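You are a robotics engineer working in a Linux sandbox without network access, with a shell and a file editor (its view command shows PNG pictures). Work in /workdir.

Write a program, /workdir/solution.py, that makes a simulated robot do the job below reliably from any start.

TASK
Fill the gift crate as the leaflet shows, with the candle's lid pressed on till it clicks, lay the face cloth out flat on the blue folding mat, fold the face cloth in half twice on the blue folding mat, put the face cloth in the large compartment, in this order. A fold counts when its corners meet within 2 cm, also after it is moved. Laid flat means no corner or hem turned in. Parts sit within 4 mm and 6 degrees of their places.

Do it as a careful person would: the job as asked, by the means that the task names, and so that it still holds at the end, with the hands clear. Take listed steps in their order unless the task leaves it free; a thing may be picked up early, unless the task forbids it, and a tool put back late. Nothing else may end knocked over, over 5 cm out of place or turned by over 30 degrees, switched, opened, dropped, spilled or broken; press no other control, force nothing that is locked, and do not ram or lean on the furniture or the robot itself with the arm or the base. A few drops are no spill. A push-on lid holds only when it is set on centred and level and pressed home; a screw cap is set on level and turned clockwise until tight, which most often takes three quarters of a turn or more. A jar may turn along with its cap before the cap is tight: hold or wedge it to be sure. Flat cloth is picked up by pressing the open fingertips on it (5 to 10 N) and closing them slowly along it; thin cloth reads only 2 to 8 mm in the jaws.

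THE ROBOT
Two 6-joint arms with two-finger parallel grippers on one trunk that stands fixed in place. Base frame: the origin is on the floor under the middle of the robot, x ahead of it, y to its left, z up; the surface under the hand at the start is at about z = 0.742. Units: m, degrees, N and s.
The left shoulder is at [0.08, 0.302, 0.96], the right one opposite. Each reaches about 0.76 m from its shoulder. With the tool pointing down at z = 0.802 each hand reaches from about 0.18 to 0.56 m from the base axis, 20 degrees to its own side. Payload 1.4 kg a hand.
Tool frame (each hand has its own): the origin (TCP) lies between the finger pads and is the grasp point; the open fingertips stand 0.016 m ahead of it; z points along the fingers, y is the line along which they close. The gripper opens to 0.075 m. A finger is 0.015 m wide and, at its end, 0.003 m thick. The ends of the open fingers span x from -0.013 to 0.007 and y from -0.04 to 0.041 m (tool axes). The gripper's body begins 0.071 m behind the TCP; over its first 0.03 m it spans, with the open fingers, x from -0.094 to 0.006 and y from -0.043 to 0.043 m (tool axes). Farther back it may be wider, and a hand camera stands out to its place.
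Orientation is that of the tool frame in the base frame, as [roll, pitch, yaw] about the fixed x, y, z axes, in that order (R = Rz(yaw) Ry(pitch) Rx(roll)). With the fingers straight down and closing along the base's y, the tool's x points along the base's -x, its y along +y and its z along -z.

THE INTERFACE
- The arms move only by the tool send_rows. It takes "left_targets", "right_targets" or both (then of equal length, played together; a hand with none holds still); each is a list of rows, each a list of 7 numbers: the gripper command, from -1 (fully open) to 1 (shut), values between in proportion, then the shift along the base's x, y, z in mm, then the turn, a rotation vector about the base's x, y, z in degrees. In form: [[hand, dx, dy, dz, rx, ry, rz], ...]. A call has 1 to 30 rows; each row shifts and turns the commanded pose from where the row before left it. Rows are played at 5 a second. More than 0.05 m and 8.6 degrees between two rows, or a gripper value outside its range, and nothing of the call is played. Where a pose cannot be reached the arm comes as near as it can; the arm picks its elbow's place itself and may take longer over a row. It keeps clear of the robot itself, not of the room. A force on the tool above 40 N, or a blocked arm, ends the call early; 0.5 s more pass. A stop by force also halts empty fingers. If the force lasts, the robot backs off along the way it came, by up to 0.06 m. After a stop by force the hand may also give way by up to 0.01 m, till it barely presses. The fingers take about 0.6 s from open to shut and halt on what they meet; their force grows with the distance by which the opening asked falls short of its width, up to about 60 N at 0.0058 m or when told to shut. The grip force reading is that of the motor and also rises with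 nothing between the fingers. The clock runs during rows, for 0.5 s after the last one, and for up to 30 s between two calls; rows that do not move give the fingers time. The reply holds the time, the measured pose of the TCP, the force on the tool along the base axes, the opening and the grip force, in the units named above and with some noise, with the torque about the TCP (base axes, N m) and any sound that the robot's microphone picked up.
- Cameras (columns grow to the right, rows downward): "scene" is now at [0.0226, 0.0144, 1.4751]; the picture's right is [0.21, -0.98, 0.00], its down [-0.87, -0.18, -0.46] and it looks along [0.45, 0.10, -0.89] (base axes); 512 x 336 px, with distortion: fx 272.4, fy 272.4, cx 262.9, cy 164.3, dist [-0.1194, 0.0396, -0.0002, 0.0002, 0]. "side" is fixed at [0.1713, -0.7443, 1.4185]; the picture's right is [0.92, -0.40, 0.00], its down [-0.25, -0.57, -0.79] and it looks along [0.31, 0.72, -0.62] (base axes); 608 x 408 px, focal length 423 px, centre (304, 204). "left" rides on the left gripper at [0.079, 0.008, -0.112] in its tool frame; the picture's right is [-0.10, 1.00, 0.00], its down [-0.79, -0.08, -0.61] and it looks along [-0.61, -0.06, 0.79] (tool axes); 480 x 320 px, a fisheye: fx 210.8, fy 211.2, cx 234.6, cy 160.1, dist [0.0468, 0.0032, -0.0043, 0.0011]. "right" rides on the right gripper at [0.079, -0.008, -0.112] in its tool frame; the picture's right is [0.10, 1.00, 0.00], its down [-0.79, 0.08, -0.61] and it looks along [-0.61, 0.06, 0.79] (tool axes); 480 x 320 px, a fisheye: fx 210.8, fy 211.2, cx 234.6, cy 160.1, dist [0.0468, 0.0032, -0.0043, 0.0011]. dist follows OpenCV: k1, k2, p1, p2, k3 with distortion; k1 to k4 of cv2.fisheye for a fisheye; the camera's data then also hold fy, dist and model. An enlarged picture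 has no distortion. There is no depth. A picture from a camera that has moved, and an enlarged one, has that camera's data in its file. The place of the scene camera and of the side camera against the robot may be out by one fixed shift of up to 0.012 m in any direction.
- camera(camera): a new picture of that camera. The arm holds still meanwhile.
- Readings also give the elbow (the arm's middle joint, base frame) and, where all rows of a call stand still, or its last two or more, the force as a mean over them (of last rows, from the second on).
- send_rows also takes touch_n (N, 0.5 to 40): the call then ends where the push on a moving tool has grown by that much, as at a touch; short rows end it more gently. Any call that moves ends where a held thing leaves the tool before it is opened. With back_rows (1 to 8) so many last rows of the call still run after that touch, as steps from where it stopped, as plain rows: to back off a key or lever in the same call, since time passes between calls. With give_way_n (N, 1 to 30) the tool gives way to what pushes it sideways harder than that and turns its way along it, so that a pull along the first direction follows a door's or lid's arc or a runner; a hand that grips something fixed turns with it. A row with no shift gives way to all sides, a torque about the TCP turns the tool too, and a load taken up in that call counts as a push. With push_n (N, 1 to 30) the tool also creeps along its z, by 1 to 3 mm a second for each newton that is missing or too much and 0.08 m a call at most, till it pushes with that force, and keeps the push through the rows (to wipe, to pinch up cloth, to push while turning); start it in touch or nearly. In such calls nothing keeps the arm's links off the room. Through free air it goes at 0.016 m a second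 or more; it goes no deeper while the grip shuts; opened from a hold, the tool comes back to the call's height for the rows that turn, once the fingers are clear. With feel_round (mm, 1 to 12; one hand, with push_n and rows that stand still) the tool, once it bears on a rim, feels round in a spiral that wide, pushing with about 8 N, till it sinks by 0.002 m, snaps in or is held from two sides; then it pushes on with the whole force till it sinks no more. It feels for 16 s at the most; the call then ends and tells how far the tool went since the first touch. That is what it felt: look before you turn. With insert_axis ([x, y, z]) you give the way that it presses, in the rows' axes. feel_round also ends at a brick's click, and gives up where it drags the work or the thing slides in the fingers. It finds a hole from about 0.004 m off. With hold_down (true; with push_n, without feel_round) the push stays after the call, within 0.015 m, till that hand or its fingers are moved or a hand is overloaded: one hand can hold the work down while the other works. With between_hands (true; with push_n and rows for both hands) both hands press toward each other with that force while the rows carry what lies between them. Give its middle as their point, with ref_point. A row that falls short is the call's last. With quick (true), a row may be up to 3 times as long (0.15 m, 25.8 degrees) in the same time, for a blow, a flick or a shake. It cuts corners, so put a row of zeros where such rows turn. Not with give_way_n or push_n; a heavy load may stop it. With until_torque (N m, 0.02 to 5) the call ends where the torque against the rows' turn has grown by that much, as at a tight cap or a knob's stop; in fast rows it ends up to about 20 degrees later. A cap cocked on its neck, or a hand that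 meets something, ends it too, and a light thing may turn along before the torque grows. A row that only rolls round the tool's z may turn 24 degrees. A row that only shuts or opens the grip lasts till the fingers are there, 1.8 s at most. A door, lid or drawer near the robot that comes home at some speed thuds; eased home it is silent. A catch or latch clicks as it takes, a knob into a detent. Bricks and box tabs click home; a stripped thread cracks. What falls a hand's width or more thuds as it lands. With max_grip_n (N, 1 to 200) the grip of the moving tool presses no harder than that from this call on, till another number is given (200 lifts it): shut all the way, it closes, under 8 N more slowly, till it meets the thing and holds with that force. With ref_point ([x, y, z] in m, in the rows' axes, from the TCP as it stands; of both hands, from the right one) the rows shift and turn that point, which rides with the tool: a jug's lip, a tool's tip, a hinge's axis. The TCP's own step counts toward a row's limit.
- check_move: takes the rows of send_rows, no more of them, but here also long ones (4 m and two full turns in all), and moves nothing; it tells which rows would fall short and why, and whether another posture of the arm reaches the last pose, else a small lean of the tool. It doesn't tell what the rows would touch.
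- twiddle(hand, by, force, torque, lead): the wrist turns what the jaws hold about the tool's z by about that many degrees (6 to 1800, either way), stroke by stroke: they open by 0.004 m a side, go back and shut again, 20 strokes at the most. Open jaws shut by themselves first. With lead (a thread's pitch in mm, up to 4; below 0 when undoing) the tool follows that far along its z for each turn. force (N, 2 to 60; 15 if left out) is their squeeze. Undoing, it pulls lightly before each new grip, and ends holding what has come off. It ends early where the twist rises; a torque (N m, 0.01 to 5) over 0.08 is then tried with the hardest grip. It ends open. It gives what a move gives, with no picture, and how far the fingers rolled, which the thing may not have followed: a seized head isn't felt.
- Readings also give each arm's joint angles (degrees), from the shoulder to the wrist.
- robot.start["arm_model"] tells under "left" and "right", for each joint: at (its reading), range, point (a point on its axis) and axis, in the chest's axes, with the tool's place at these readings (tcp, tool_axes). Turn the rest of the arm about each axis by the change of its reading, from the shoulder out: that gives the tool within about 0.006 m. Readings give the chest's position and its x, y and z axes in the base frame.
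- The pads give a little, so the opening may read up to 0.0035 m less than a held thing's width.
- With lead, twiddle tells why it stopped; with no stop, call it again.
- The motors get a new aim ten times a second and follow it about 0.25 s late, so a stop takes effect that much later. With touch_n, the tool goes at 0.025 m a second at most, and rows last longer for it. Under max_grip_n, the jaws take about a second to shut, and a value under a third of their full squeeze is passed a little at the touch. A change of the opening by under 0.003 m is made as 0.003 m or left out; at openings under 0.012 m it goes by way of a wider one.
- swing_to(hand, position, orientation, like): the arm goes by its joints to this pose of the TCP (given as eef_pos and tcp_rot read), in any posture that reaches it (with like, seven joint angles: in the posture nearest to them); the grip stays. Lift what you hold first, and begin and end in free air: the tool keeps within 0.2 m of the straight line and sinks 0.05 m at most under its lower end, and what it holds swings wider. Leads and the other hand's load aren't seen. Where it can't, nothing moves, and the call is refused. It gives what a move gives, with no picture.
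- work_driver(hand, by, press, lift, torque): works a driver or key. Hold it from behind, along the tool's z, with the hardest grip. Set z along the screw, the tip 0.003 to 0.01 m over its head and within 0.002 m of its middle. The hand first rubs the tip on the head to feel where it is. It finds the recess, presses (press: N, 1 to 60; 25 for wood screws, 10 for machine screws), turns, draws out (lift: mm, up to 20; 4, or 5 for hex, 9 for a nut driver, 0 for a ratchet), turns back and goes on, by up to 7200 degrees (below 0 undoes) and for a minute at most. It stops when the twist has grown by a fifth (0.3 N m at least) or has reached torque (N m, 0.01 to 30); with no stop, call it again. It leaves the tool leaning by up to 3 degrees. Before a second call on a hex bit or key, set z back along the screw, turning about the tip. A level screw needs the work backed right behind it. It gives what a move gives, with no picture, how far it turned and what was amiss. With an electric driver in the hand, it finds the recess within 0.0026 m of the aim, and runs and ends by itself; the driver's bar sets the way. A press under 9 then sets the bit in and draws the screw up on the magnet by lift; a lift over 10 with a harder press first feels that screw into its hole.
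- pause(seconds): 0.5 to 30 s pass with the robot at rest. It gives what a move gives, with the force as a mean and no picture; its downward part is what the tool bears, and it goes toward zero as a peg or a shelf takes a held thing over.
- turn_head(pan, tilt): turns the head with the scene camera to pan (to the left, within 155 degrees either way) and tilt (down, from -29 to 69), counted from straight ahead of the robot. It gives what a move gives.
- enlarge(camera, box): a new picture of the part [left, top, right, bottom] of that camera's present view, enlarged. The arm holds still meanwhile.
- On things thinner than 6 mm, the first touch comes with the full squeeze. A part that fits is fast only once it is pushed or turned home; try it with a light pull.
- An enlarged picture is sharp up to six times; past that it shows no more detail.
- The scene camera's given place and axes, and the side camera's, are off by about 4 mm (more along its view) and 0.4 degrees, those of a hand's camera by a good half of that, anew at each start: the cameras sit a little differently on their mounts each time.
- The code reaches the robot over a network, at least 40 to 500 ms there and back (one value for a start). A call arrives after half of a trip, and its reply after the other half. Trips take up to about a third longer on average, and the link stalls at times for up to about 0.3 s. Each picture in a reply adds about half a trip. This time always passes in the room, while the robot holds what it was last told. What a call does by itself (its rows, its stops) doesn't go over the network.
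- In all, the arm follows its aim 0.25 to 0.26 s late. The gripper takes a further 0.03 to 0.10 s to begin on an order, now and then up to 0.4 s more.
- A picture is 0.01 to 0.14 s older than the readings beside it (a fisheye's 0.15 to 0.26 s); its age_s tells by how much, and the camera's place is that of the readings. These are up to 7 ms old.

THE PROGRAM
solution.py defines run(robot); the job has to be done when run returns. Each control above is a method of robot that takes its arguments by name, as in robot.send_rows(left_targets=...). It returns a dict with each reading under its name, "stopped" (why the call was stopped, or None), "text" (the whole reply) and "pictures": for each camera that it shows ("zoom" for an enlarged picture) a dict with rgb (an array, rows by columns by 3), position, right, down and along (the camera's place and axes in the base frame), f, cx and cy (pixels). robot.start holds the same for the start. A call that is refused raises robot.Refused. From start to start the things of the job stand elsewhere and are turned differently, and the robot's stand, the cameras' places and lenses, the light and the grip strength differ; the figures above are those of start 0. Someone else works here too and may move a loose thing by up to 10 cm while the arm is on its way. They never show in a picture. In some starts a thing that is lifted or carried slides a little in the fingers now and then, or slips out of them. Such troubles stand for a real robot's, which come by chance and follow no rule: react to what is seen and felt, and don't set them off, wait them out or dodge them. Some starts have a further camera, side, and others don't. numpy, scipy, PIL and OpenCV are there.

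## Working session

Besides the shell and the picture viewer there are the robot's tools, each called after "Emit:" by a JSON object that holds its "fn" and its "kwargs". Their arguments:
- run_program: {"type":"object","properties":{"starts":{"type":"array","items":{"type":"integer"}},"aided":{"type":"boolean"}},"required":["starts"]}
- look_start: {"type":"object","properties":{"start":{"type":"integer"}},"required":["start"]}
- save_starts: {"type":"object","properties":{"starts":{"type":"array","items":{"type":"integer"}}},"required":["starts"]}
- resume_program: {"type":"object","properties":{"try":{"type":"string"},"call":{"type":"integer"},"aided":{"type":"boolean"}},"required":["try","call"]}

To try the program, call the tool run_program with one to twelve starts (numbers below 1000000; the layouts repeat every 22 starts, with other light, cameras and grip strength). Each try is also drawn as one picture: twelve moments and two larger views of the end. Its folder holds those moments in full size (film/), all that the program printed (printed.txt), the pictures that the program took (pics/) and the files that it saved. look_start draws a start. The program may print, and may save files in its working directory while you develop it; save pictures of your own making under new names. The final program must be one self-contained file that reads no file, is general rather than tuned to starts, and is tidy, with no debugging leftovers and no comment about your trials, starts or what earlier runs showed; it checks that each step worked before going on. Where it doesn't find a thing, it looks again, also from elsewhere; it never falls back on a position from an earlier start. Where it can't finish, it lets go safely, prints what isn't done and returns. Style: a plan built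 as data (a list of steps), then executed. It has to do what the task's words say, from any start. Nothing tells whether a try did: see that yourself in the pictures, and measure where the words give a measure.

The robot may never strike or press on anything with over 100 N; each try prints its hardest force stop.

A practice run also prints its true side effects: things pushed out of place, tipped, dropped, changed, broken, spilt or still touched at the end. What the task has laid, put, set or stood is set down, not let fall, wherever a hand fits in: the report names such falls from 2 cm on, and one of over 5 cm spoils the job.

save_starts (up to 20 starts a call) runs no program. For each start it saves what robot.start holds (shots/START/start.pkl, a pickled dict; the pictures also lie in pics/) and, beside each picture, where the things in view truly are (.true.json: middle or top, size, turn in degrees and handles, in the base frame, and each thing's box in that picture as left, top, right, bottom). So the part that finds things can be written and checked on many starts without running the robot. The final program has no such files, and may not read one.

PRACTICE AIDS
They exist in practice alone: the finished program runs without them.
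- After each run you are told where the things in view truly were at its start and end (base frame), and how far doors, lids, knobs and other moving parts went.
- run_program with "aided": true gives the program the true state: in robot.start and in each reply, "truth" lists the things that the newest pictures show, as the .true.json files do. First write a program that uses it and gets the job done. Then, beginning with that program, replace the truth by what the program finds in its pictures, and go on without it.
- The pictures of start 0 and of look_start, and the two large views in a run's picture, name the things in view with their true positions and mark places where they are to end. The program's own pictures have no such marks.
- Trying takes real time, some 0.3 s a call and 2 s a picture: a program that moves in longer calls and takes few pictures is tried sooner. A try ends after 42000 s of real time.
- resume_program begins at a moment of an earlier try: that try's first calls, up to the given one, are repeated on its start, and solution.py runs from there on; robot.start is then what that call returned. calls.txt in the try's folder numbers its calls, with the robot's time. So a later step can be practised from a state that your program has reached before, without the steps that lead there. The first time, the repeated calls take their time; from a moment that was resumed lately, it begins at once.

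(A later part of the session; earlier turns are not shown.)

```bash
cd /workdir; ls; cmp solution.py dev/fallback_052.py && echo same; wc -l src/*.py; df -h /workdir | tail -1
```

```text
dev
pics
runs
shots
solution.py
src
src_014
src_015
src_016
src_017
src_018
src_019
src_020
src_021
src_022
src_023
src_024
src_029
src_030
src_031
src_032
src_034
src_035
src_037
src_038
src_040
src_043
src_045
src_046b
src_047
src_049
src_052
src_055
start0
view
same
   211 src/a_geom.py
   242 src/b_view.py
   378 src/c_parts.py
   260 src/d_rig.py
   384 src/e_plan.py
   195 src/f_bench.py
   428 src/g_crate.py
   134 src/h_outline.py
   513 src/i_cloth.py
    51 src/j_main.py
  2796 total
/dev/vda        252G   33G   49G  40% /
```

```bash
cd /workdir; cat src/f_bench.py
```

```text
# ---------------------------------------------------------------- the workplace

PARKED = {hand: Pose((0.26, 0.50 * SIDE[hand], 0.95), attitude(0, 10)) for hand in HANDS}
HEAD_TILT = 54
SURE, LIKELY = 0.68, 0.5

# hand poses for calibration: offset from the mat's middle (y toward the hand's side), inward heading, tilt
CALIBRATION = (((-0.02, 0.16, 0.14), 40, 10), ((0.06, 0.16, 0.12), 0, 25), ((0.11, 0.16, 0.12), 35, 35),
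               ((0.0, 0.15, 0.12), 95, 15), ((-0.07, 0.15, 0.12), 40, 25))


class Bench:
    """Knows what stands where on the table, and takes the hands about among it."""

    def __init__(self, robot):
        self.rig = Rig(robot)
        self.arms = self.rig.arms
        self.parts = make_parts()
        self.fixtures = {"trunk": Part("trunk", "", [box((0, 160), 420, (700, 970))], pose=Pose()),
                         "holder": Part("holder", "", [box(45, 25, (0, 17))], holes=[box(50, 7, (5, 30))]),
                         "leaflet": Part("leaflet", "white", [box(3, 210, (0, 300))]),
                         "heap": Part("heap", "cloth", [cylinder(90, (0, 35)), cylinder(60, (0, 55))])}
        self.mat = None

    def things(self, *but):
        return [thing for thing in (*self.parts.values(), *self.fixtures.values())
                if thing.pose is not None and thing not in but]

    def find_mat(self):
        """Finds the mat and fixes the head camera's seat by its grid. Returns points of bare table."""
        rig = self.rig
        rig.move(PARKED)
        table = CHART[100:350:10, 80:620:10].reshape(-1, 3) + TABLE_Z * UP
        for pan in (0, 15, -15):
            whole = rig.turn_head(pan, HEAD_TILT)
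            rig.balance("scene", whole, table)
            rough = rough_mat(whole)
            if rough is None:
                continue
            view = rig.look("scene", rough([(x, y, 0) for x in (-0.18, 0.18) for y in (-0.19, 0.19)]))
            camera = locate_camera(view, rough, 0.015, 1.5)
            if camera is not None:
                seen = view.reported @ camera.inv() @ rough
                self.mat = level(view.on_plane(view.project(seen.p), MAT_Z), seen.yaw)
                rig.head_seat = view.reported.inv() @ self.mat @ rough.inv() @ camera
                self.note_fixtures(rig.place_camera("scene", whole))
                return table[whole.lookup(shrink(whole.mask("table"), 5), whole.project(table))]
        raise Failed("the folding mat is not to be seen")

    def note_fixtures(self, view):
        foot = leaflet_foot(view, self.mat)
        self.fixtures["leaflet"].pose = foot and foot @ Pose(R=about(EY, 15))
        cloth = CHART[largest_blob(shrink(chart_of(view, view.mask("cloth"), TABLE_Z + 0.02), 5))]
        self.fixtures["heap"].pose = level(at_height(cloth.mean(0), TABLE_Z)) if len(cloth) else None

    def calibrate(self):
        """Ties the head camera and both arms to the mat's grid."""
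        table = self.find_mat()
        for index, (offset, heading, tilt) in enumerate(CALIBRATION * 2):
            poses = {}
            for hand, arm in self.arms.items():
                pose = Pose(self.mat(np.multiply(offset, (1, SIDE[hand], 1 + index // 5 * 0.3))),
                            attitude(-heading * SIDE[hand], tilt))
                nearer = stack([pose.shifted(-0.01 * step * EX) for step in range(20)])
                poses[hand] = nearer[np.argmax(arm.margin(nearer) > 5)]
            self.rig.move(poses, ease=4)
            for hand, arm in self.arms.items():
                view = self.rig.look(hand)
                if index == 0:
                    self.rig.balance(hand, view, table)
                camera = locate_camera(view, self.mat)
                if camera is not None:
                    arm.learn(camera)
            if index >= 4 and all(len(arm.sightings) >= 4 for arm in self.arms.values()):
                return
        raise Failed("the hand cameras can't make out the mat's grid")

    def travel(self, targets, widths=None, ease=0):
        """Takes the hands over everything to their targets; a hand with no target is parked."""
        paths = {}
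        for hand, arm in self.arms.items():
            target = targets.get(hand, PARKED[hand])
            if hand in targets or norm(target.p - arm.aim.p) > 0.01:
                paths[hand] = plan_way(arm, target, self.things(arm.load))
        stopped = paths and self.rig.move(paths, ease=ease, widths=widths)
        if stopped:
            raise Failed(f"a hand was stopped on its way: {stopped}")

    def hover(self, arm, pose, width=None):
        """Takes the hand to the pose and lets it come to rest there."""
        self.travel({arm.hand: pose}, {arm.hand: arm.width if width is None else width}, ease=4)
        self.rig.come_to_rest(arm)

    def settle(self, part, pose):
        """Notes the part's pose; what is seated in it goes along."""
        for other in self.parts.values():
            if other.seated_in is part:
                self.settle(other, pose @ part.pose.inv() @ other.pose)
        part.pose = pose

    def close_look(self, part, poses, leeway=None):
        """The best sighting of the part near one of the poses in an enlarged picture from the head.

        A round part that does not show well in a seat may be wedged there at a slant.
        """
        view, things = self.rig.look("scene", poses[0](part.hull), 0.035), self.things()
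        leeway = doubt(5, 1, 0, 4 * part.shows_yaw(poses[0])) if leeway is None else leeway
        best = best_of(track(view, part, pose, leeway, things) for pose in poses)
        if not part.round or best.quality > SURE or poses[0](part.hull)[:, 2].min() < MAT_Z + 0.01:
            return best
        slants = [displaced(part, poses[0], np.r_[0.004 * (UP + way), np.radians(slant) * np.cross(UP, way)])
                  for slant, step in ((10, 60), (24, 45), (38, 30), (52, 30)) for way in map(direction, range(0, 360, step))]
        wedged = best_of(track(view, part, pose, doubt(2.5, 2.5, 3.5, 0), things) for pose in slants)
        return wedged if wedged.quality > max(best.quality + 0.12, SURE) else best

    def accept(self, part, sighting, least=LIKELY):
        """Notes where the part is if the sighting is good enough; returns whether it is."""
        good = sighting is not None and sighting.quality > least
        if good:
            self.settle(part, sighting.pose)
        return good

    def tiles(self, x=0.12):
        return [self.rig.look("scene", self.mat([(x, y + 0.2, 0), (x, y - 0.2, 0), (x + 0.24, y, 0.03), (x - 0.27, y, 0)]))
                for y in (0.38, 0, -0.38)]

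    def outlooks(self):
        """Sets of pictures of the table: from the head, from the head turned to each side, and from the hands."""
        self.travel({})
        yield self.tiles() + self.tiles(-0.08)
        yield [self.rig.look("scene")]
        for hand, side in SIDE.items():
            self.travel({hand: Pose((0.36, 0.05 * side, 0.95), attitude(0, 20))})
            self.rig.turn_head(35 * side, HEAD_TILT)
            views = [self.rig.look("scene", (x, 0.58 * side, TABLE_Z), 0.16) for x in (0.35, 0.65)]
            self.rig.turn_head(0, HEAD_TILT)
            yield views
        for heading in (-25, 25):
            self.travel({hand: Pose((0.5, 0.3 * side, 0.93), attitude(heading * side, 10)) for hand, side in SIDE.items()})
            views = [self.rig.look(hand) for hand in HANDS]
            self.travel({})
            yield views

    def search(self, part, views):
        """Close sightings of whatever may be the part in these pictures."""
        others = self.things(part)
        if part.name == "divider" and self.fixtures["holder"].pose:
            blinds = self.things(part, self.parts["crate"])
            rough = [pose for fallen in (False, True) for pose in rough_poses(views, part, blinds, fallen)[:1]]
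            return [fit_patch(self.rig.look("scene", pose(part.hull), 0.06), part, pose, others) for pose in rough]
        rough = []
        for fallen in (False,) if part.name in ("crate", "lid") else (False, True):
            spotted = sorted(filter(None, (spot(view, part, others, fallen) for view in views)), key=lambda sighting: -sighting.evidence)
            rough += [sighting.pose for sighting in spotted if sighting.quality > 0.35][:2]
        if part.name == "crate":
            return [self.close_look(part, [pose]) for pose in rough]
        return [fit_edges(self.rig.look("scene", pose(part.hull), 0.045), part, pose, others) for pose in rough]

    def find(self, part, *guesses, mistrust=0.0):
        """Looks for the part where it was, then at the guesses and all over the table, any way up.

        Mistrust makes it look longer, and counts against sightings that leave the part where it was.
        """
        def judged(sighting):
            unmoved = part.pose is not None and norm(sighting.pose(part.middle) - part.pose(part.middle)) < 0.012
            return replace(sighting, quality=sighting.quality - mistrust * (unmoved or sighting.quality < LIKELY))

        self.travel({})
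        best = part.pose and judged(self.close_look(part, [part.pose]))
        if self.accept(part, best, SURE):
            return
        best = best_of([best] + [judged(self.close_look(part, [pose])) for pose in guesses])
        for views in self.outlooks():
            best = best_of([best, *map(judged, self.search(part, views))])
            if self.accept(part, best, 0.6 + mistrust):
                return
        if not self.accept(part, best, LIKELY - mistrust):
            raise Failed(f"the {part.name} is not to be seen")

    def survey(self, *but):
        """Brings the poses of the crate and the loose parts up to date."""
        self.travel({})
        views = self.tiles()
        loose = [part for part in self.parts.values() if not part.seated_in and part not in but]
        # a part that stands behind another shows more surely once the other is known
        for _ in range(2):
            loose = [part for part in loose
                     if not self.accept(part, best_of(spot(view, part, self.things()) for view in views), SURE)]
        for part in loose:
            if part.pose is None or self.close_look(part, [part.pose]).quality < 0.35:
                self.find(part)
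        holder = self.fixtures["holder"]
        holder.pose = holder.pose or self.parts["divider"].pose.at_height(TABLE_Z)
```

```bash
cd /workdir; sed -n 1,420p src/g_crate.py
```

```text
# ---------------------------------------------------------------- filling the crate

@dataclass
class Fit:
    """Where a part belongs in its host's frame, how deep its seat is, how the hand may be tilted, the way in,
    and the force in newtons that presses it home.

    Each point of the way says how far the part's low edge is ahead of the side of the mouth and how deep in it,
    in millimetres, and the part's slant and yaw in degrees. The low edge dips in short of that side and is pushed
    against it, which the soft wrist allows; then the part is brought level.
    """
    host: str
    place: Pose
    depth: float
    tilts: tuple
    way: tuple
    force: float = 8


FITS = {
    "divider": Fit("crate", level((0.066, 0, CRATE_FLOOR), 90), 0.040, (-20, 30),
                   ((-2, 6, 5, 0), (6, 7, 5, 0), (6, 9, 1.5, 0), (6, 10, -1, 0),
                    (6, 11, -1.5, 1.2), (6, 12, -2, -1.2), (3, 15, -1, 0))),
    "insert": Fit("crate", level((0.1022, 0, CRATE_FLOOR), -90), 0.040, (0, 45),
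                  ((-4, 6, 5, 0), (4, 7, 5, 0), (4, 9, 1.5, 0), (3, 13, -1, 0))),
    "lid": Fit("candle", Pose((0, 0, 0.0365)), 0.0075, (15, 35), ((-3, 3.5, -12, 0), (1, 4.5, -12, 0), (2, 4.5, -4, 0), (1, 5.5, 0, 0)), 28),
    **{name: Fit("insert", Pose((x / 1000, 0, 0.012)), 0.014, (30, 40),
                 ((-0.15 * radius, 3.5, 18, 0), (2, 5.5, 18, 0), (3, 5.5, 18, 0), (3, 8, 0, 0)), 28 if name == "candle" else 8)
       for name, (x, radius) in HOLES.items()}}

GRIP_FORCE = 40
CRATE_LEEWAY = 0.043


class Packer:
    """Puts the parts in their places. The right hand seats them; what it can't take as it lies goes by way of the mat."""

    def __init__(self, bench):
        self.bench, self.rig, self.parts = bench, bench.rig, bench.parts
        self.presses = self.slides = self.failures = 0
        self.crate_spot = self.carry = None

    def pack(self, name):
        part, trouble = self.parts[name], None
        self.crate_spot = self.crate_spot or self.parts["crate"].pose
        self.rig.snapped, self.presses, self.slides, self.failures = False, 0, 0, 0
        for _ in range(20):
            try:
                if trouble:
                    self.recover(part)
                trouble = None
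                if not self.is_home(part):
                    self.advance(part)
                if self.is_home(part):
                    part.seated_in = self.parts[FITS[name].host]
                    if part.round:
                        part.pose = self.goal(part).at_height(part.pose.p[2])
                    return
            except Failed as failure:
                trouble, self.failures = failure, self.failures + 1
                print(f"{name}: {trouble}")
        raise trouble or Failed(f"the {name} does not sit in its place")

    def recover(self, part):
        """After a mishap: frees the hands and finds everything anew. A candle that no longer sits ready for its lid is seated again."""
        bench, crate, host = self.bench, self.parts["crate"], self.parts[FITS[part.name].host]
        self.free_hands()
        bench.find(crate)
        bench.survey(crate, part)
        bench.find(part, self.goal(part), mistrust=0.04 * min(self.failures - 1, 4))
        if host.round and norm(part.pose.p - host.pose.p) > 0.06:
            bench.find(host)
            host.seated_in = None
            self.pack(host.name)

    def goal(self, part):
        fit = FITS[part.name]
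        return self.parts[fit.host].pose @ fit.place

    def entering(self, part, goal, onward, ahead, dip, slant, yaw=0):
        """The part's pose at a point of its way into the goal."""
        fit = FITS[part.name]
        turn = about(UP, yaw) @ about(np.cross(UP, onward), slant)
        edge = onward * part.half[0] * np.sign(fit.way[0][2])
        return Pose(goal.p + (fit.depth - dip / 1000) * UP + ahead / 1000 * onward + edge - turn @ edge, turn @ goal.R)

    def entries(self, part, goal):
        """The part's poses right over the goal, ready to enter it with one or the other end first."""
        ways = [self.parts["crate"].pose.R[:, 0]] * 2 if part.round else [goal.R[:, 0], -goal.R[:, 0]]
        return stack([self.entering(part, goal, onward, 0, -10, FITS[part.name].way[0][2]) for onward in ways])

    def is_home(self, part):
        off, top = self.goal(part).inv() @ part.pose, 2 * part.middle
        if part.name == "lid":
            return self.rig.snapped and norm(off.p) < 0.009 and (off.lean < 3.5 or self.presses > 2)
        turn = 0 if part.round else abs(wrap(off.yaw, 180 if part.name == "divider" else 360))
        return norm(off(top) - top) < 0.0045 and abs(off.p[2]) < 0.0035 and max(off.lean, turn) < 4

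    def stages(self, part):
        """Poses on a free spot of the mat that both hands reach well."""
        mat, things = self.bench.mat, self.bench.things(part)
        spots = mat([(x, y, 0) for x in np.arange(-0.11, 0.1, 0.02) for y in np.arange(-0.1, 0.1, 0.02)])
        room = np.min([thing.distance(spots + 0.01 * UP) for thing in things], 0)
        spot = spots[np.argmin(norm(spots[:, :2] - (0.37, 0)) - 3 * np.minimum(room, 0.11))]
        poses = [level(spot, yaw) for yaw in ([0] if part.round else range(0, 360, 60))]
        if part.round and part.fallen:
            poses += [part.resting(spot, pose.R) for pose in resting_poses(part, True)[::4]]
        return poses

    def advance(self, part):
        """Takes the part one stretch toward its place, or first slides what is out of reach nearer."""
        bench, fit, crate = self.bench, FITS[part.name], self.parts["crate"]
        off = self.goal(part).inv() @ part.pose
        entered = part.round and norm(off.p[:2]) < 0.005 and off.lean < 22.5
        # unless it leans far, the candle sits so tight that pulling it out again would take the insert along
        tight = part.name == "candle" and off.p[2] < fit.depth - 0.001
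        if entered and (tight or off.p[2] < 0.7 * fit.depth and self.presses < 2) or self.rig.snapped and norm(off.p) < 0.015:
            self.press(part)
            return
        planner = Planner(part, bench.arms, bench.things(part), self.failures)
        if self.slide(crate, partial(self.cost_with_crate_at, part)):
            return
        if not (part.fallen and part.round) and self.slide(part, planner.cost_to_take):
            return
        goal, overturned = self.goal(part), part.fallen and not part.round
        carry = planner.hand_over() if overturned else planner.carry(goal, self.entries(part, goal), fit.tilts, self.stages(part))
        if carry is None:
            self.drag(part)
            return
        if overturned:
            self.stand_up(part, *carry)
            return
        self.carry = carry
        self.pick(part, carry)
        self.presses = 0
        if carry.final:
            self.seat(carry.arm, self.parts[fit.host].pose.inv() @ carry.place)
        else:
            self.set_down(carry.arm, carry.place)
        self.failures = 0

    def cost_with_crate_at(self, part, pose):
        """How hard it is to seat the part with the crate at this pose. At full stretch a hand presses outward as well as down."""
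        crate, arm = self.parts["crate"], self.bench.arms["right"]
        moved, candle = pose.p - self.crate_spot.p, pose @ FITS["insert"].place @ FITS["candle"].place
        if norm(moved) > CRATE_LEEWAY and pose is not crate.pose:
            return np.inf
        cost = pose.angle_to(crate.pose) / 3 + 200 * max(0, moved[1]) + 300 * max(0, norm((candle.p - arm.chain.base)[:2]) - 0.535)
        if part.name == "divider":
            goal = pose @ FITS[part.name].place
            cost += Planner(part, self.bench.arms, []).rate("right", goal, self.entries(part, goal))[0].min()
        return cost

    def approach(self, arm, part, grip, width):
        """Brings the hand over the grip and finds the part anew with the hand's own camera."""
        tool = part.pose @ grip
        centres, radii, _ = HAND_BALLS[arm.hand]
        rise = part.pose(part.hull)[:, 2].max() + 0.015 - (tool(centres)[:, 2] - radii).min()
        self.bench.hover(arm, tool.raised(max(rise, 0.03)), width)
        hull, things = part.pose(part.hull), self.bench.things(part)
        view = self.rig.look(arm.hand, hull if part.round else None, 0.02)
        hidden = np.any([thing.blocks(thing.pose, hull, view.pose.p) for thing in things], 0).mean() > 0.75
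        askew = np.abs(part.pose.R[2]).max() < 0.998
        leeway = doubt(4, 4 if part.round or askew else 2, 3 if askew else 0.3, 2 * part.shows_yaw(part.pose))
        if not self.bench.accept(part, track(view, part, part.pose, leeway, things)) and not hidden:
            # a picture from the head leaves open how far along its line of sight a part lies
            view, ray = self.rig.look(arm.hand), unit(part.pose(part.middle) - self.rig.head.pose.p)
            guesses = [part.pose.shifted(0.01 * step * ray) for step in range(-4, 6)]
            self.bench.accept(part, best_of(track(view, part, guess, leeway, things) for guess in guesses), SURE)
            raise Failed(f"the {part.name} is no longer where it was")
        tool = part.pose @ grip
        self.rig.guide(arm, [tool.raised(max(rise - 0.01, 0.02)), tool], ease=3)
        if norm(arm.pose.p - tool.p) > 0.007:
            raise Failed(f"the hand did not get to the {part.name}")

    def slide(self, part, cost_at):
        """Draws the part over the table with shut fingertips, if that brings it into easier reach."""
        mat = Part("mat", "mat", [box(*1000 * MAT_HALF, (-5, 0))], pose=self.bench.mat)
        plan = plan_slide(part, self.bench.arms, self.bench.things(part) + [mat], cost_at, 3 * max(0.3, 1 + self.slides - self.failures))
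        if plan is None:
            return False
        self.slides += 1
        arm, tool, shift, end = plan
        self.approach(arm, part, part.pose.inv() @ tool, 0.0)
        tool, way, steps = arm.aim, unit(shift), np.arange(0.003, 0.03, 0.001)
        gaps = hand_clearance(arm, stack([tool.shifted((step - 0.003) * way) for step in steps]), 0, [part])[0]
        bearing_down = tool.raised(-hooks_of(part)[2])
        drawn = bearing_down.shifted(shift + steps[np.argmax(gaps <= 0)] * way)
        self.rig.guide(arm, [bearing_down, drawn], 0.03 if part.round else 0.07, rows=2)
        short, eased = np.clip((drawn.p - arm.pose.p) @ way, 0, 0.015), drawn.shifted(-0.006 * way)
        self.rig.guide(arm, [drawn.shifted(short * way)] * 2 + [eased, eased.at_height(tool.p[2] + 0.035)], 0.07, rows=2)
        likely, other = (part.pose, end) if part.round else (end, part.pose)
        self.bench.settle(part, likely)
        self.bench.find(part, other)
        return True

    def remoteness(self, part, pose):
        """A cost for a part that lies far from both shoulders, or so near the leaflet that it can't be turned."""
        shoulders = np.array([arm.chain.base for arm in self.bench.arms.values()])
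        leaflets = [thing for thing in self.bench.things() if thing.name == "leaflet"]
        return 400 * norm(pose(part.hull)[:, None] - shoulders).min() - 800 * gaps_to(leaflets, pose([part.middle]), 0.12)[0]

    def drag(self, part):
        """Shuts the jaws on a fallen part, even askew, and drags it toward the free spot of the mat; failing that, slides it nearer."""
        plan = part.round and plan_drag(part, self.bench.arms, self.bench.things(part), self.stages(part)[0].p)
        if not plan:
            if self.slide(part, partial(self.remoteness, part)):
                return
            raise Failed(f"there is no way to take the {part.name} as it lies")
        arm, width, tool, shift = plan
        self.approach(arm, part, part.pose.inv() @ tool, width)
        self.rig.grip({arm.hand: 0.0}, max_grip_n=GRIP_FORCE)
        self.rig.guide(arm, [arm.aim.raised(0.003), arm.aim.shifted(shift + 0.003 * UP)], 0.07, ease=2)
        self.rig.grip({arm.hand: width})
        self.rig.guide(arm, arm.aim.raised(0.05))
        self.bench.settle(part, part.pose.shifted(shift))
        self.bench.find(part)

    def stand_up(self, part, giving, taking):
        """Takes up the fallen divider or insert, passes it to the other hand in the air, and stands it on the mat."""
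        bench, giver, taker = self.bench, giving.arm, taking.arm
        self.carry = replace(giving, place=Pose(R=about(EX, roll_of(part))))
        self.pick(part, replace(giving, grip=giving.grip.shifted(-0.003 * part.pose.R[2])))
        bench.hover(giver, giving.place @ giver.held.inv())
        self.measure_load(giver, self.rig.look(giver.hand), 3, slack=3)
        self.rig.guide(giver, giving.place @ giver.held.inv(), ease=2)
        part.pose = giver.pose @ giver.held
        tool = part.pose @ taking.grip
        bench.travel({giver.hand: giver.aim, taker.hand: tool.shifted(-0.06 * tool.R[:, 2])}, {taker.hand: min(taking.hold.width + 0.039, FULL_OPENING)})
        self.rig.guide(taker, tool, ease=3)
        self.seize(part, taking)
        self.carry, giver.load = taking, None
        self.rig.grip({giver.hand: FULL_OPENING})
        self.rig.guide(giver, giver.aim.shifted(-0.05 * giver.aim.R[:, 2]))
        bench.travel({taker.hand: taker.aim})
        self.put_aside(taker)
        bench.find(part)

    def pick(self, part, carry):
        self.approach(carry.arm, part, carry.grip, carry.hold.width + carry.hold.spare)
        self.seize(part, carry)

    def seize(self, part, carry):
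        arm, hold = carry.arm, carry.hold
        self.rig.grip({arm.hand: 0.0}, max_grip_n=GRIP_FORCE)
        widest = 2 * part.half[0] if part.round else hold.width
        if not max(hold.width - 0.008, 0.0015) < arm.opening < widest + 0.004:
            raise Failed(f"the jaws did not close on the {part.name}")
        # the jaws centre the part and turn it square to themselves
        slack = (part.pose @ carry.grip).twist_to(arm.pose) * (1, 0, 1, 0, 1, 0)
        arm.load, arm.held = part, carry.grip.nudged(slack).inv()

    def measure_load(self, arm, view, leeway, slack=0.8, aloft=True):
        """Finds how the load truly lies in the jaws. It can slide along the pads and turn about their normal, aloft even by much."""
        part, axes = arm.load, arm.pose.R
        if arm.opening < 0.0015:
            raise Failed(f"the {part.name} has slipped out of the jaws")
        guess = arm.pose @ arm.held
        swing = np.r_[np.cross(axes[:, 1], guess(part.middle) - arm.pose.p), axes[:, 1]] * np.radians(1)
        freedoms = np.array([np.r_[axes[:, 0], 0, 0, 0] / 1000, np.r_[axes[:, 2], 0, 0, 0] / 1000, swing])
        slack = doubt(slack, slack, 0.6 * slack, 0 if part.round else slack)

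        def fitted(sizes, sag=0, turn=0):
            start = displaced(part, guess, np.r_[-sag * axes[2, ::2], turn] @ freedoms)
            return track(view, part, start, freedoms.T @ np.diag(np.square(sizes)) @ freedoms + slack, self.bench.things())

        near, far = fitted(np.multiply(leeway, (1, 1, 1.5))), fitted(np.minimum(np.multiply(leeway, (3, 3, 9)), 9))
        if aloft and leeway and max(near.quality, far.quality) < (0.63 if part.round else 0.56):
            far = best_of(fitted((3, 3, 5), sag, turn) for sag in (0, 9, 18) for turn in range(-24, 25, 12))
        sighting = far if far.quality > near.quality + 0.12 else near
        if sighting.quality > 0.4:
            arm.held = arm.pose.inv() @ sighting.pose
        part.pose = arm.pose @ arm.held

    def sight(self, arm, place, leeway, host=None, aloft=True):
        """Measures the load in the jaws, and the host under it. Returns whether the host is where it was."""
        part, things, found = arm.load, self.bench.things(), True
        hull = (arm.pose @ arm.held)(part.hull)
        around = place.p + np.array([(x, y, 0.012) for x in (-0.025, 0.025) for y in (-0.045, 0.045)])
        view = self.rig.look(arm.hand, np.r_[hull, around] if part.round else None, 0.01)
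        edge_on = part.name == "divider"
        self.measure_load(arm, view, 0 if edge_on else leeway, aloft=aloft)
        if host:
            uncertainty = doubt(1.5 * leeway, 0.75 * leeway, 0.2, 0 if host.round else leeway / 2)
            sighting = track(view, host, host.pose, uncertainty, things)
            if sighting.quality < SURE:
                farther = track(view, host, host.pose, uncertainty + doubt(5, 0, 2 * host.round, 0), things)
                sighting = farther if farther.quality > max(sighting.quality, LIKELY) + 0.12 else sighting
            found = sighting.quality > LIKELY
            if found:
                crate = self.parts["crate"]
                self.bench.settle(crate, crate.pose.shifted(sighting.pose.p - host.pose.p))
                self.bench.settle(host, sighting.pose)
        if edge_on:
            view = self.rig.look("scene", np.r_[hull, place(part.hull)], 0.04)
            if host and found:
                view.pose = host.pose @ track(view, host, host.pose, doubt(2, 0, 0, 0.5), things).pose.inv() @ view.pose
            self.measure_load(arm, view, max(leeway, 1.5), 0.3 if host else 1.5, aloft)
        return found

    def set_down(self, arm, place):
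        self.bench.hover(arm, place.raised(0.02) @ arm.held.inv())
        self.sight(arm, place, 1.5)
        self.rig.guide(arm, [place.raised(height) @ arm.held.inv() for height in (0.012, -0.0005)], 0.05, ease=2)
        self.let_go(arm)

    def let_go(self, arm):
        """Opens the jaws as far as there is room, and rises clear of what they held."""
        part, tool = arm.load, arm.pose
        part.pose, arm.load = tool @ arm.held, None
        widths = np.minimum(arm.opening + np.array([0.016, 0.012, 0.009, 0.006]), FULL_OPENING)
        things = self.bench.things() if part.holes else self.bench.things(part)
        room = hand_clearance(arm, stack([tool] * len(widths)), widths, things)[0]
        self.rig.grip({arm.hand: widths[np.argmax(np.minimum(room, 0.001))]})
        self.rig.guide(arm, tool.raised(part.pose(part.hull)[:, 2].max() + 0.01 - tool(TIP)[2]))

    def free_hands(self):
        """Sets down what is still held, and lifts both hands clear."""
        self.rig.call("pause", seconds=0.5)
        for arm in self.bench.arms.values():
            if arm.load and arm.opening < 0.0015:
                arm.load.pose, arm.load = None, None
            if not arm.load and arm.width == 0:
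                self.rig.grip({arm.hand: min(arm.opening + 0.012, FULL_OPENING)})
            if arm.pose.p[2] < 0.88:
                self.rig.move({arm.hand: arm.aim.raised(0.88 - arm.pose.p[2])}, 0.12)
            self.rig.take_bearings(arm)
        for arm in self.bench.arms.values():
            if arm.load:
                self.put_aside(arm)

    def put_aside(self, arm):
        """Sets the load down on the free spot of the mat, the same way up as it was to be carried."""
        spot = self.stages(arm.load)[0].p
        places = stack([arm.load.resting(spot, about(UP, yaw) @ self.carry.place.R) for yaw in range(0, 360, 10)])
        costs = awkwardness(arm, places @ arm.held.inv(), arm.opening + 0.016, self.bench.things(arm.load), 0.02)
        self.set_down(arm, places[costs.argmin()])

    def seat(self, arm, place):
        """Lines the load up by eye over its place in the host's frame, and works it in from a slant."""
        part, fit, rig = arm.load, FITS[arm.load.name], self.rig
        host, rear = self.parts[fit.host], self.parts["crate"].pose.R[:, 0]
        onward = rear if part.round else (host.pose @ place).R[:, 0] * (1 if arm.held.R[0, 0] > 0 else -1)
        back, _, slant, _ = fit.way[0]

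        def tool(*point):
            return self.entering(part, host.pose @ place, onward, *point) @ arm.held.inv()

        def sunk():
            self.sight(arm, host.pose @ place, 1 if part.round else 2, None if host.round else host, aloft=False)
            off = (host.pose @ place).inv() @ part.pose
            high = off.p[2] + (0 if part.round else np.abs(off.R[2, :2]) @ part.half[:2])
            return (fit.depth - high) * (norm(off.p[:2]) < 0.008)

        self.bench.hover(arm, tool(back, -18, slant))
        if not self.sight(arm, host.pose @ place, 2, host):
            raise Failed(f"the {host.name} is no longer where it was")
        for attempt in range(6):
            last = stack([tool(0, 1000 * fit.depth - 3, 0)])
            if arm.margin(last)[0] < 0.3 or np.min(hand_clearance(arm, last, arm.opening, self.bench.things(part))) < -0.0035:
                raise Failed(f"the {part.name} has shifted too far in the jaws")
            aside = 0.0004 * attempt * direction(137 * attempt)
            for _ in range(3):
                rig.guide(arm, tool(back, -5, slant).shifted(aside), 0.06, ease=3)
                rig.come_to_rest(arm)
                self.sight(arm, host.pose @ place, 0.7, host)
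                if norm((part.pose.p - tool(back, -5, slant)(arm.held.p) - aside)[:2]) < 0.0015:
                    break
            rig.guide(arm, [tool(*point).shifted(aside) for point in fit.way], 0.04, rows=2, rest=1)
            if sunk() > (0.002 if host.round else 0.003):
                bias = (0.0005 * onward + 0.0012 * rear) * (not host.round)
                rig.guide(arm, tool(0, 1000 * fit.depth + 1.5, 0).shifted(bias), 0.05, ease=2)
                if sunk() > max(fit.depth - 0.006, 0.003):
                    break
            rig.guide(arm, arm.aim.raised(tool(0, -10, 0).p[2] - arm.aim.p[2]), 0.08, ease=2)
            self.sight(arm, host.pose @ place, 2, host)
        else:
            raise Failed(f"the {part.name} did not go in")
        self.let_go(arm)
        if host.round:
            self.press(part)
        else:
            self.inspect(part)

    def press(self, part):
        """Presses on the part's top with shut fingertips, toward its high side."""
        arm, rim = self.bench.arms["right"], 0.7 * part.drawn[-1].half[0]
        top = part.pose(2 * part.middle + np.clip(0.07 * at_height(part.pose.R[2], 0), -rim, rim))
        out = bearing(top - arm.chain.base)
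        axes = [attitude(out, tilt, roll) for tilt in range(10, 41, 5) for roll in range(-90, 91, 30)]
        tools = stack([Pose(top - R @ TIP, R) for R in axes])
        things = self.bench.things(part, self.parts["candle"])
        tool = tools[np.argmin(awkwardness(arm, tools.raised(-0.008), 0, things, 0.03) + 20 * tools.R[:, 2, 2])]
        self.approach(arm, part, part.pose.inv() @ tool, 0.0)
        force, (way, share) = FITS[part.name].force + 2 * min(self.presses, 2), arm.way_to_press()
        self.rig.play({arm.hand: []}, 20, push_n=share * force, insert_axis=way.tolist())
        self.presses += 1
        # the command has crept far along the way and must come back along it, or the fingertips drag the part aside
        self.rig.play({arm.hand: [arm.command.shifted(-back * way) for back in np.linspace(0, 0.025 + 0.002 * force, 6)[1:]]})
        self.rig.take_bearings(arm)
        self.inspect(part)

    def review(self, part):
        """Finds how the part and all that it sits in truly lie; returns whether the part shows."""
        guesses, lean = [level(at_height(part.pose.p, TABLE_Z), part.pose.yaw)], 0
        if part.name in FITS:
            self.review(self.parts[FITS[part.name].host])
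            goal = self.goal(part)
            guesses, lean = ([guesses[0].at_height(goal.p[2])], 0) if part.seated_in else ([goal, part.pose], 1.5)
        if part.round and part.seated_in:
            return True
        return self.bench.accept(part, self.bench.close_look(part, guesses, doubt(2.5, lean, lean, 0 if part.round else 1)))

    def inspect(self, part):
        self.bench.travel({})
        if not self.review(part):
            raise Failed(f"the {part.name} is not seen in its place")
```

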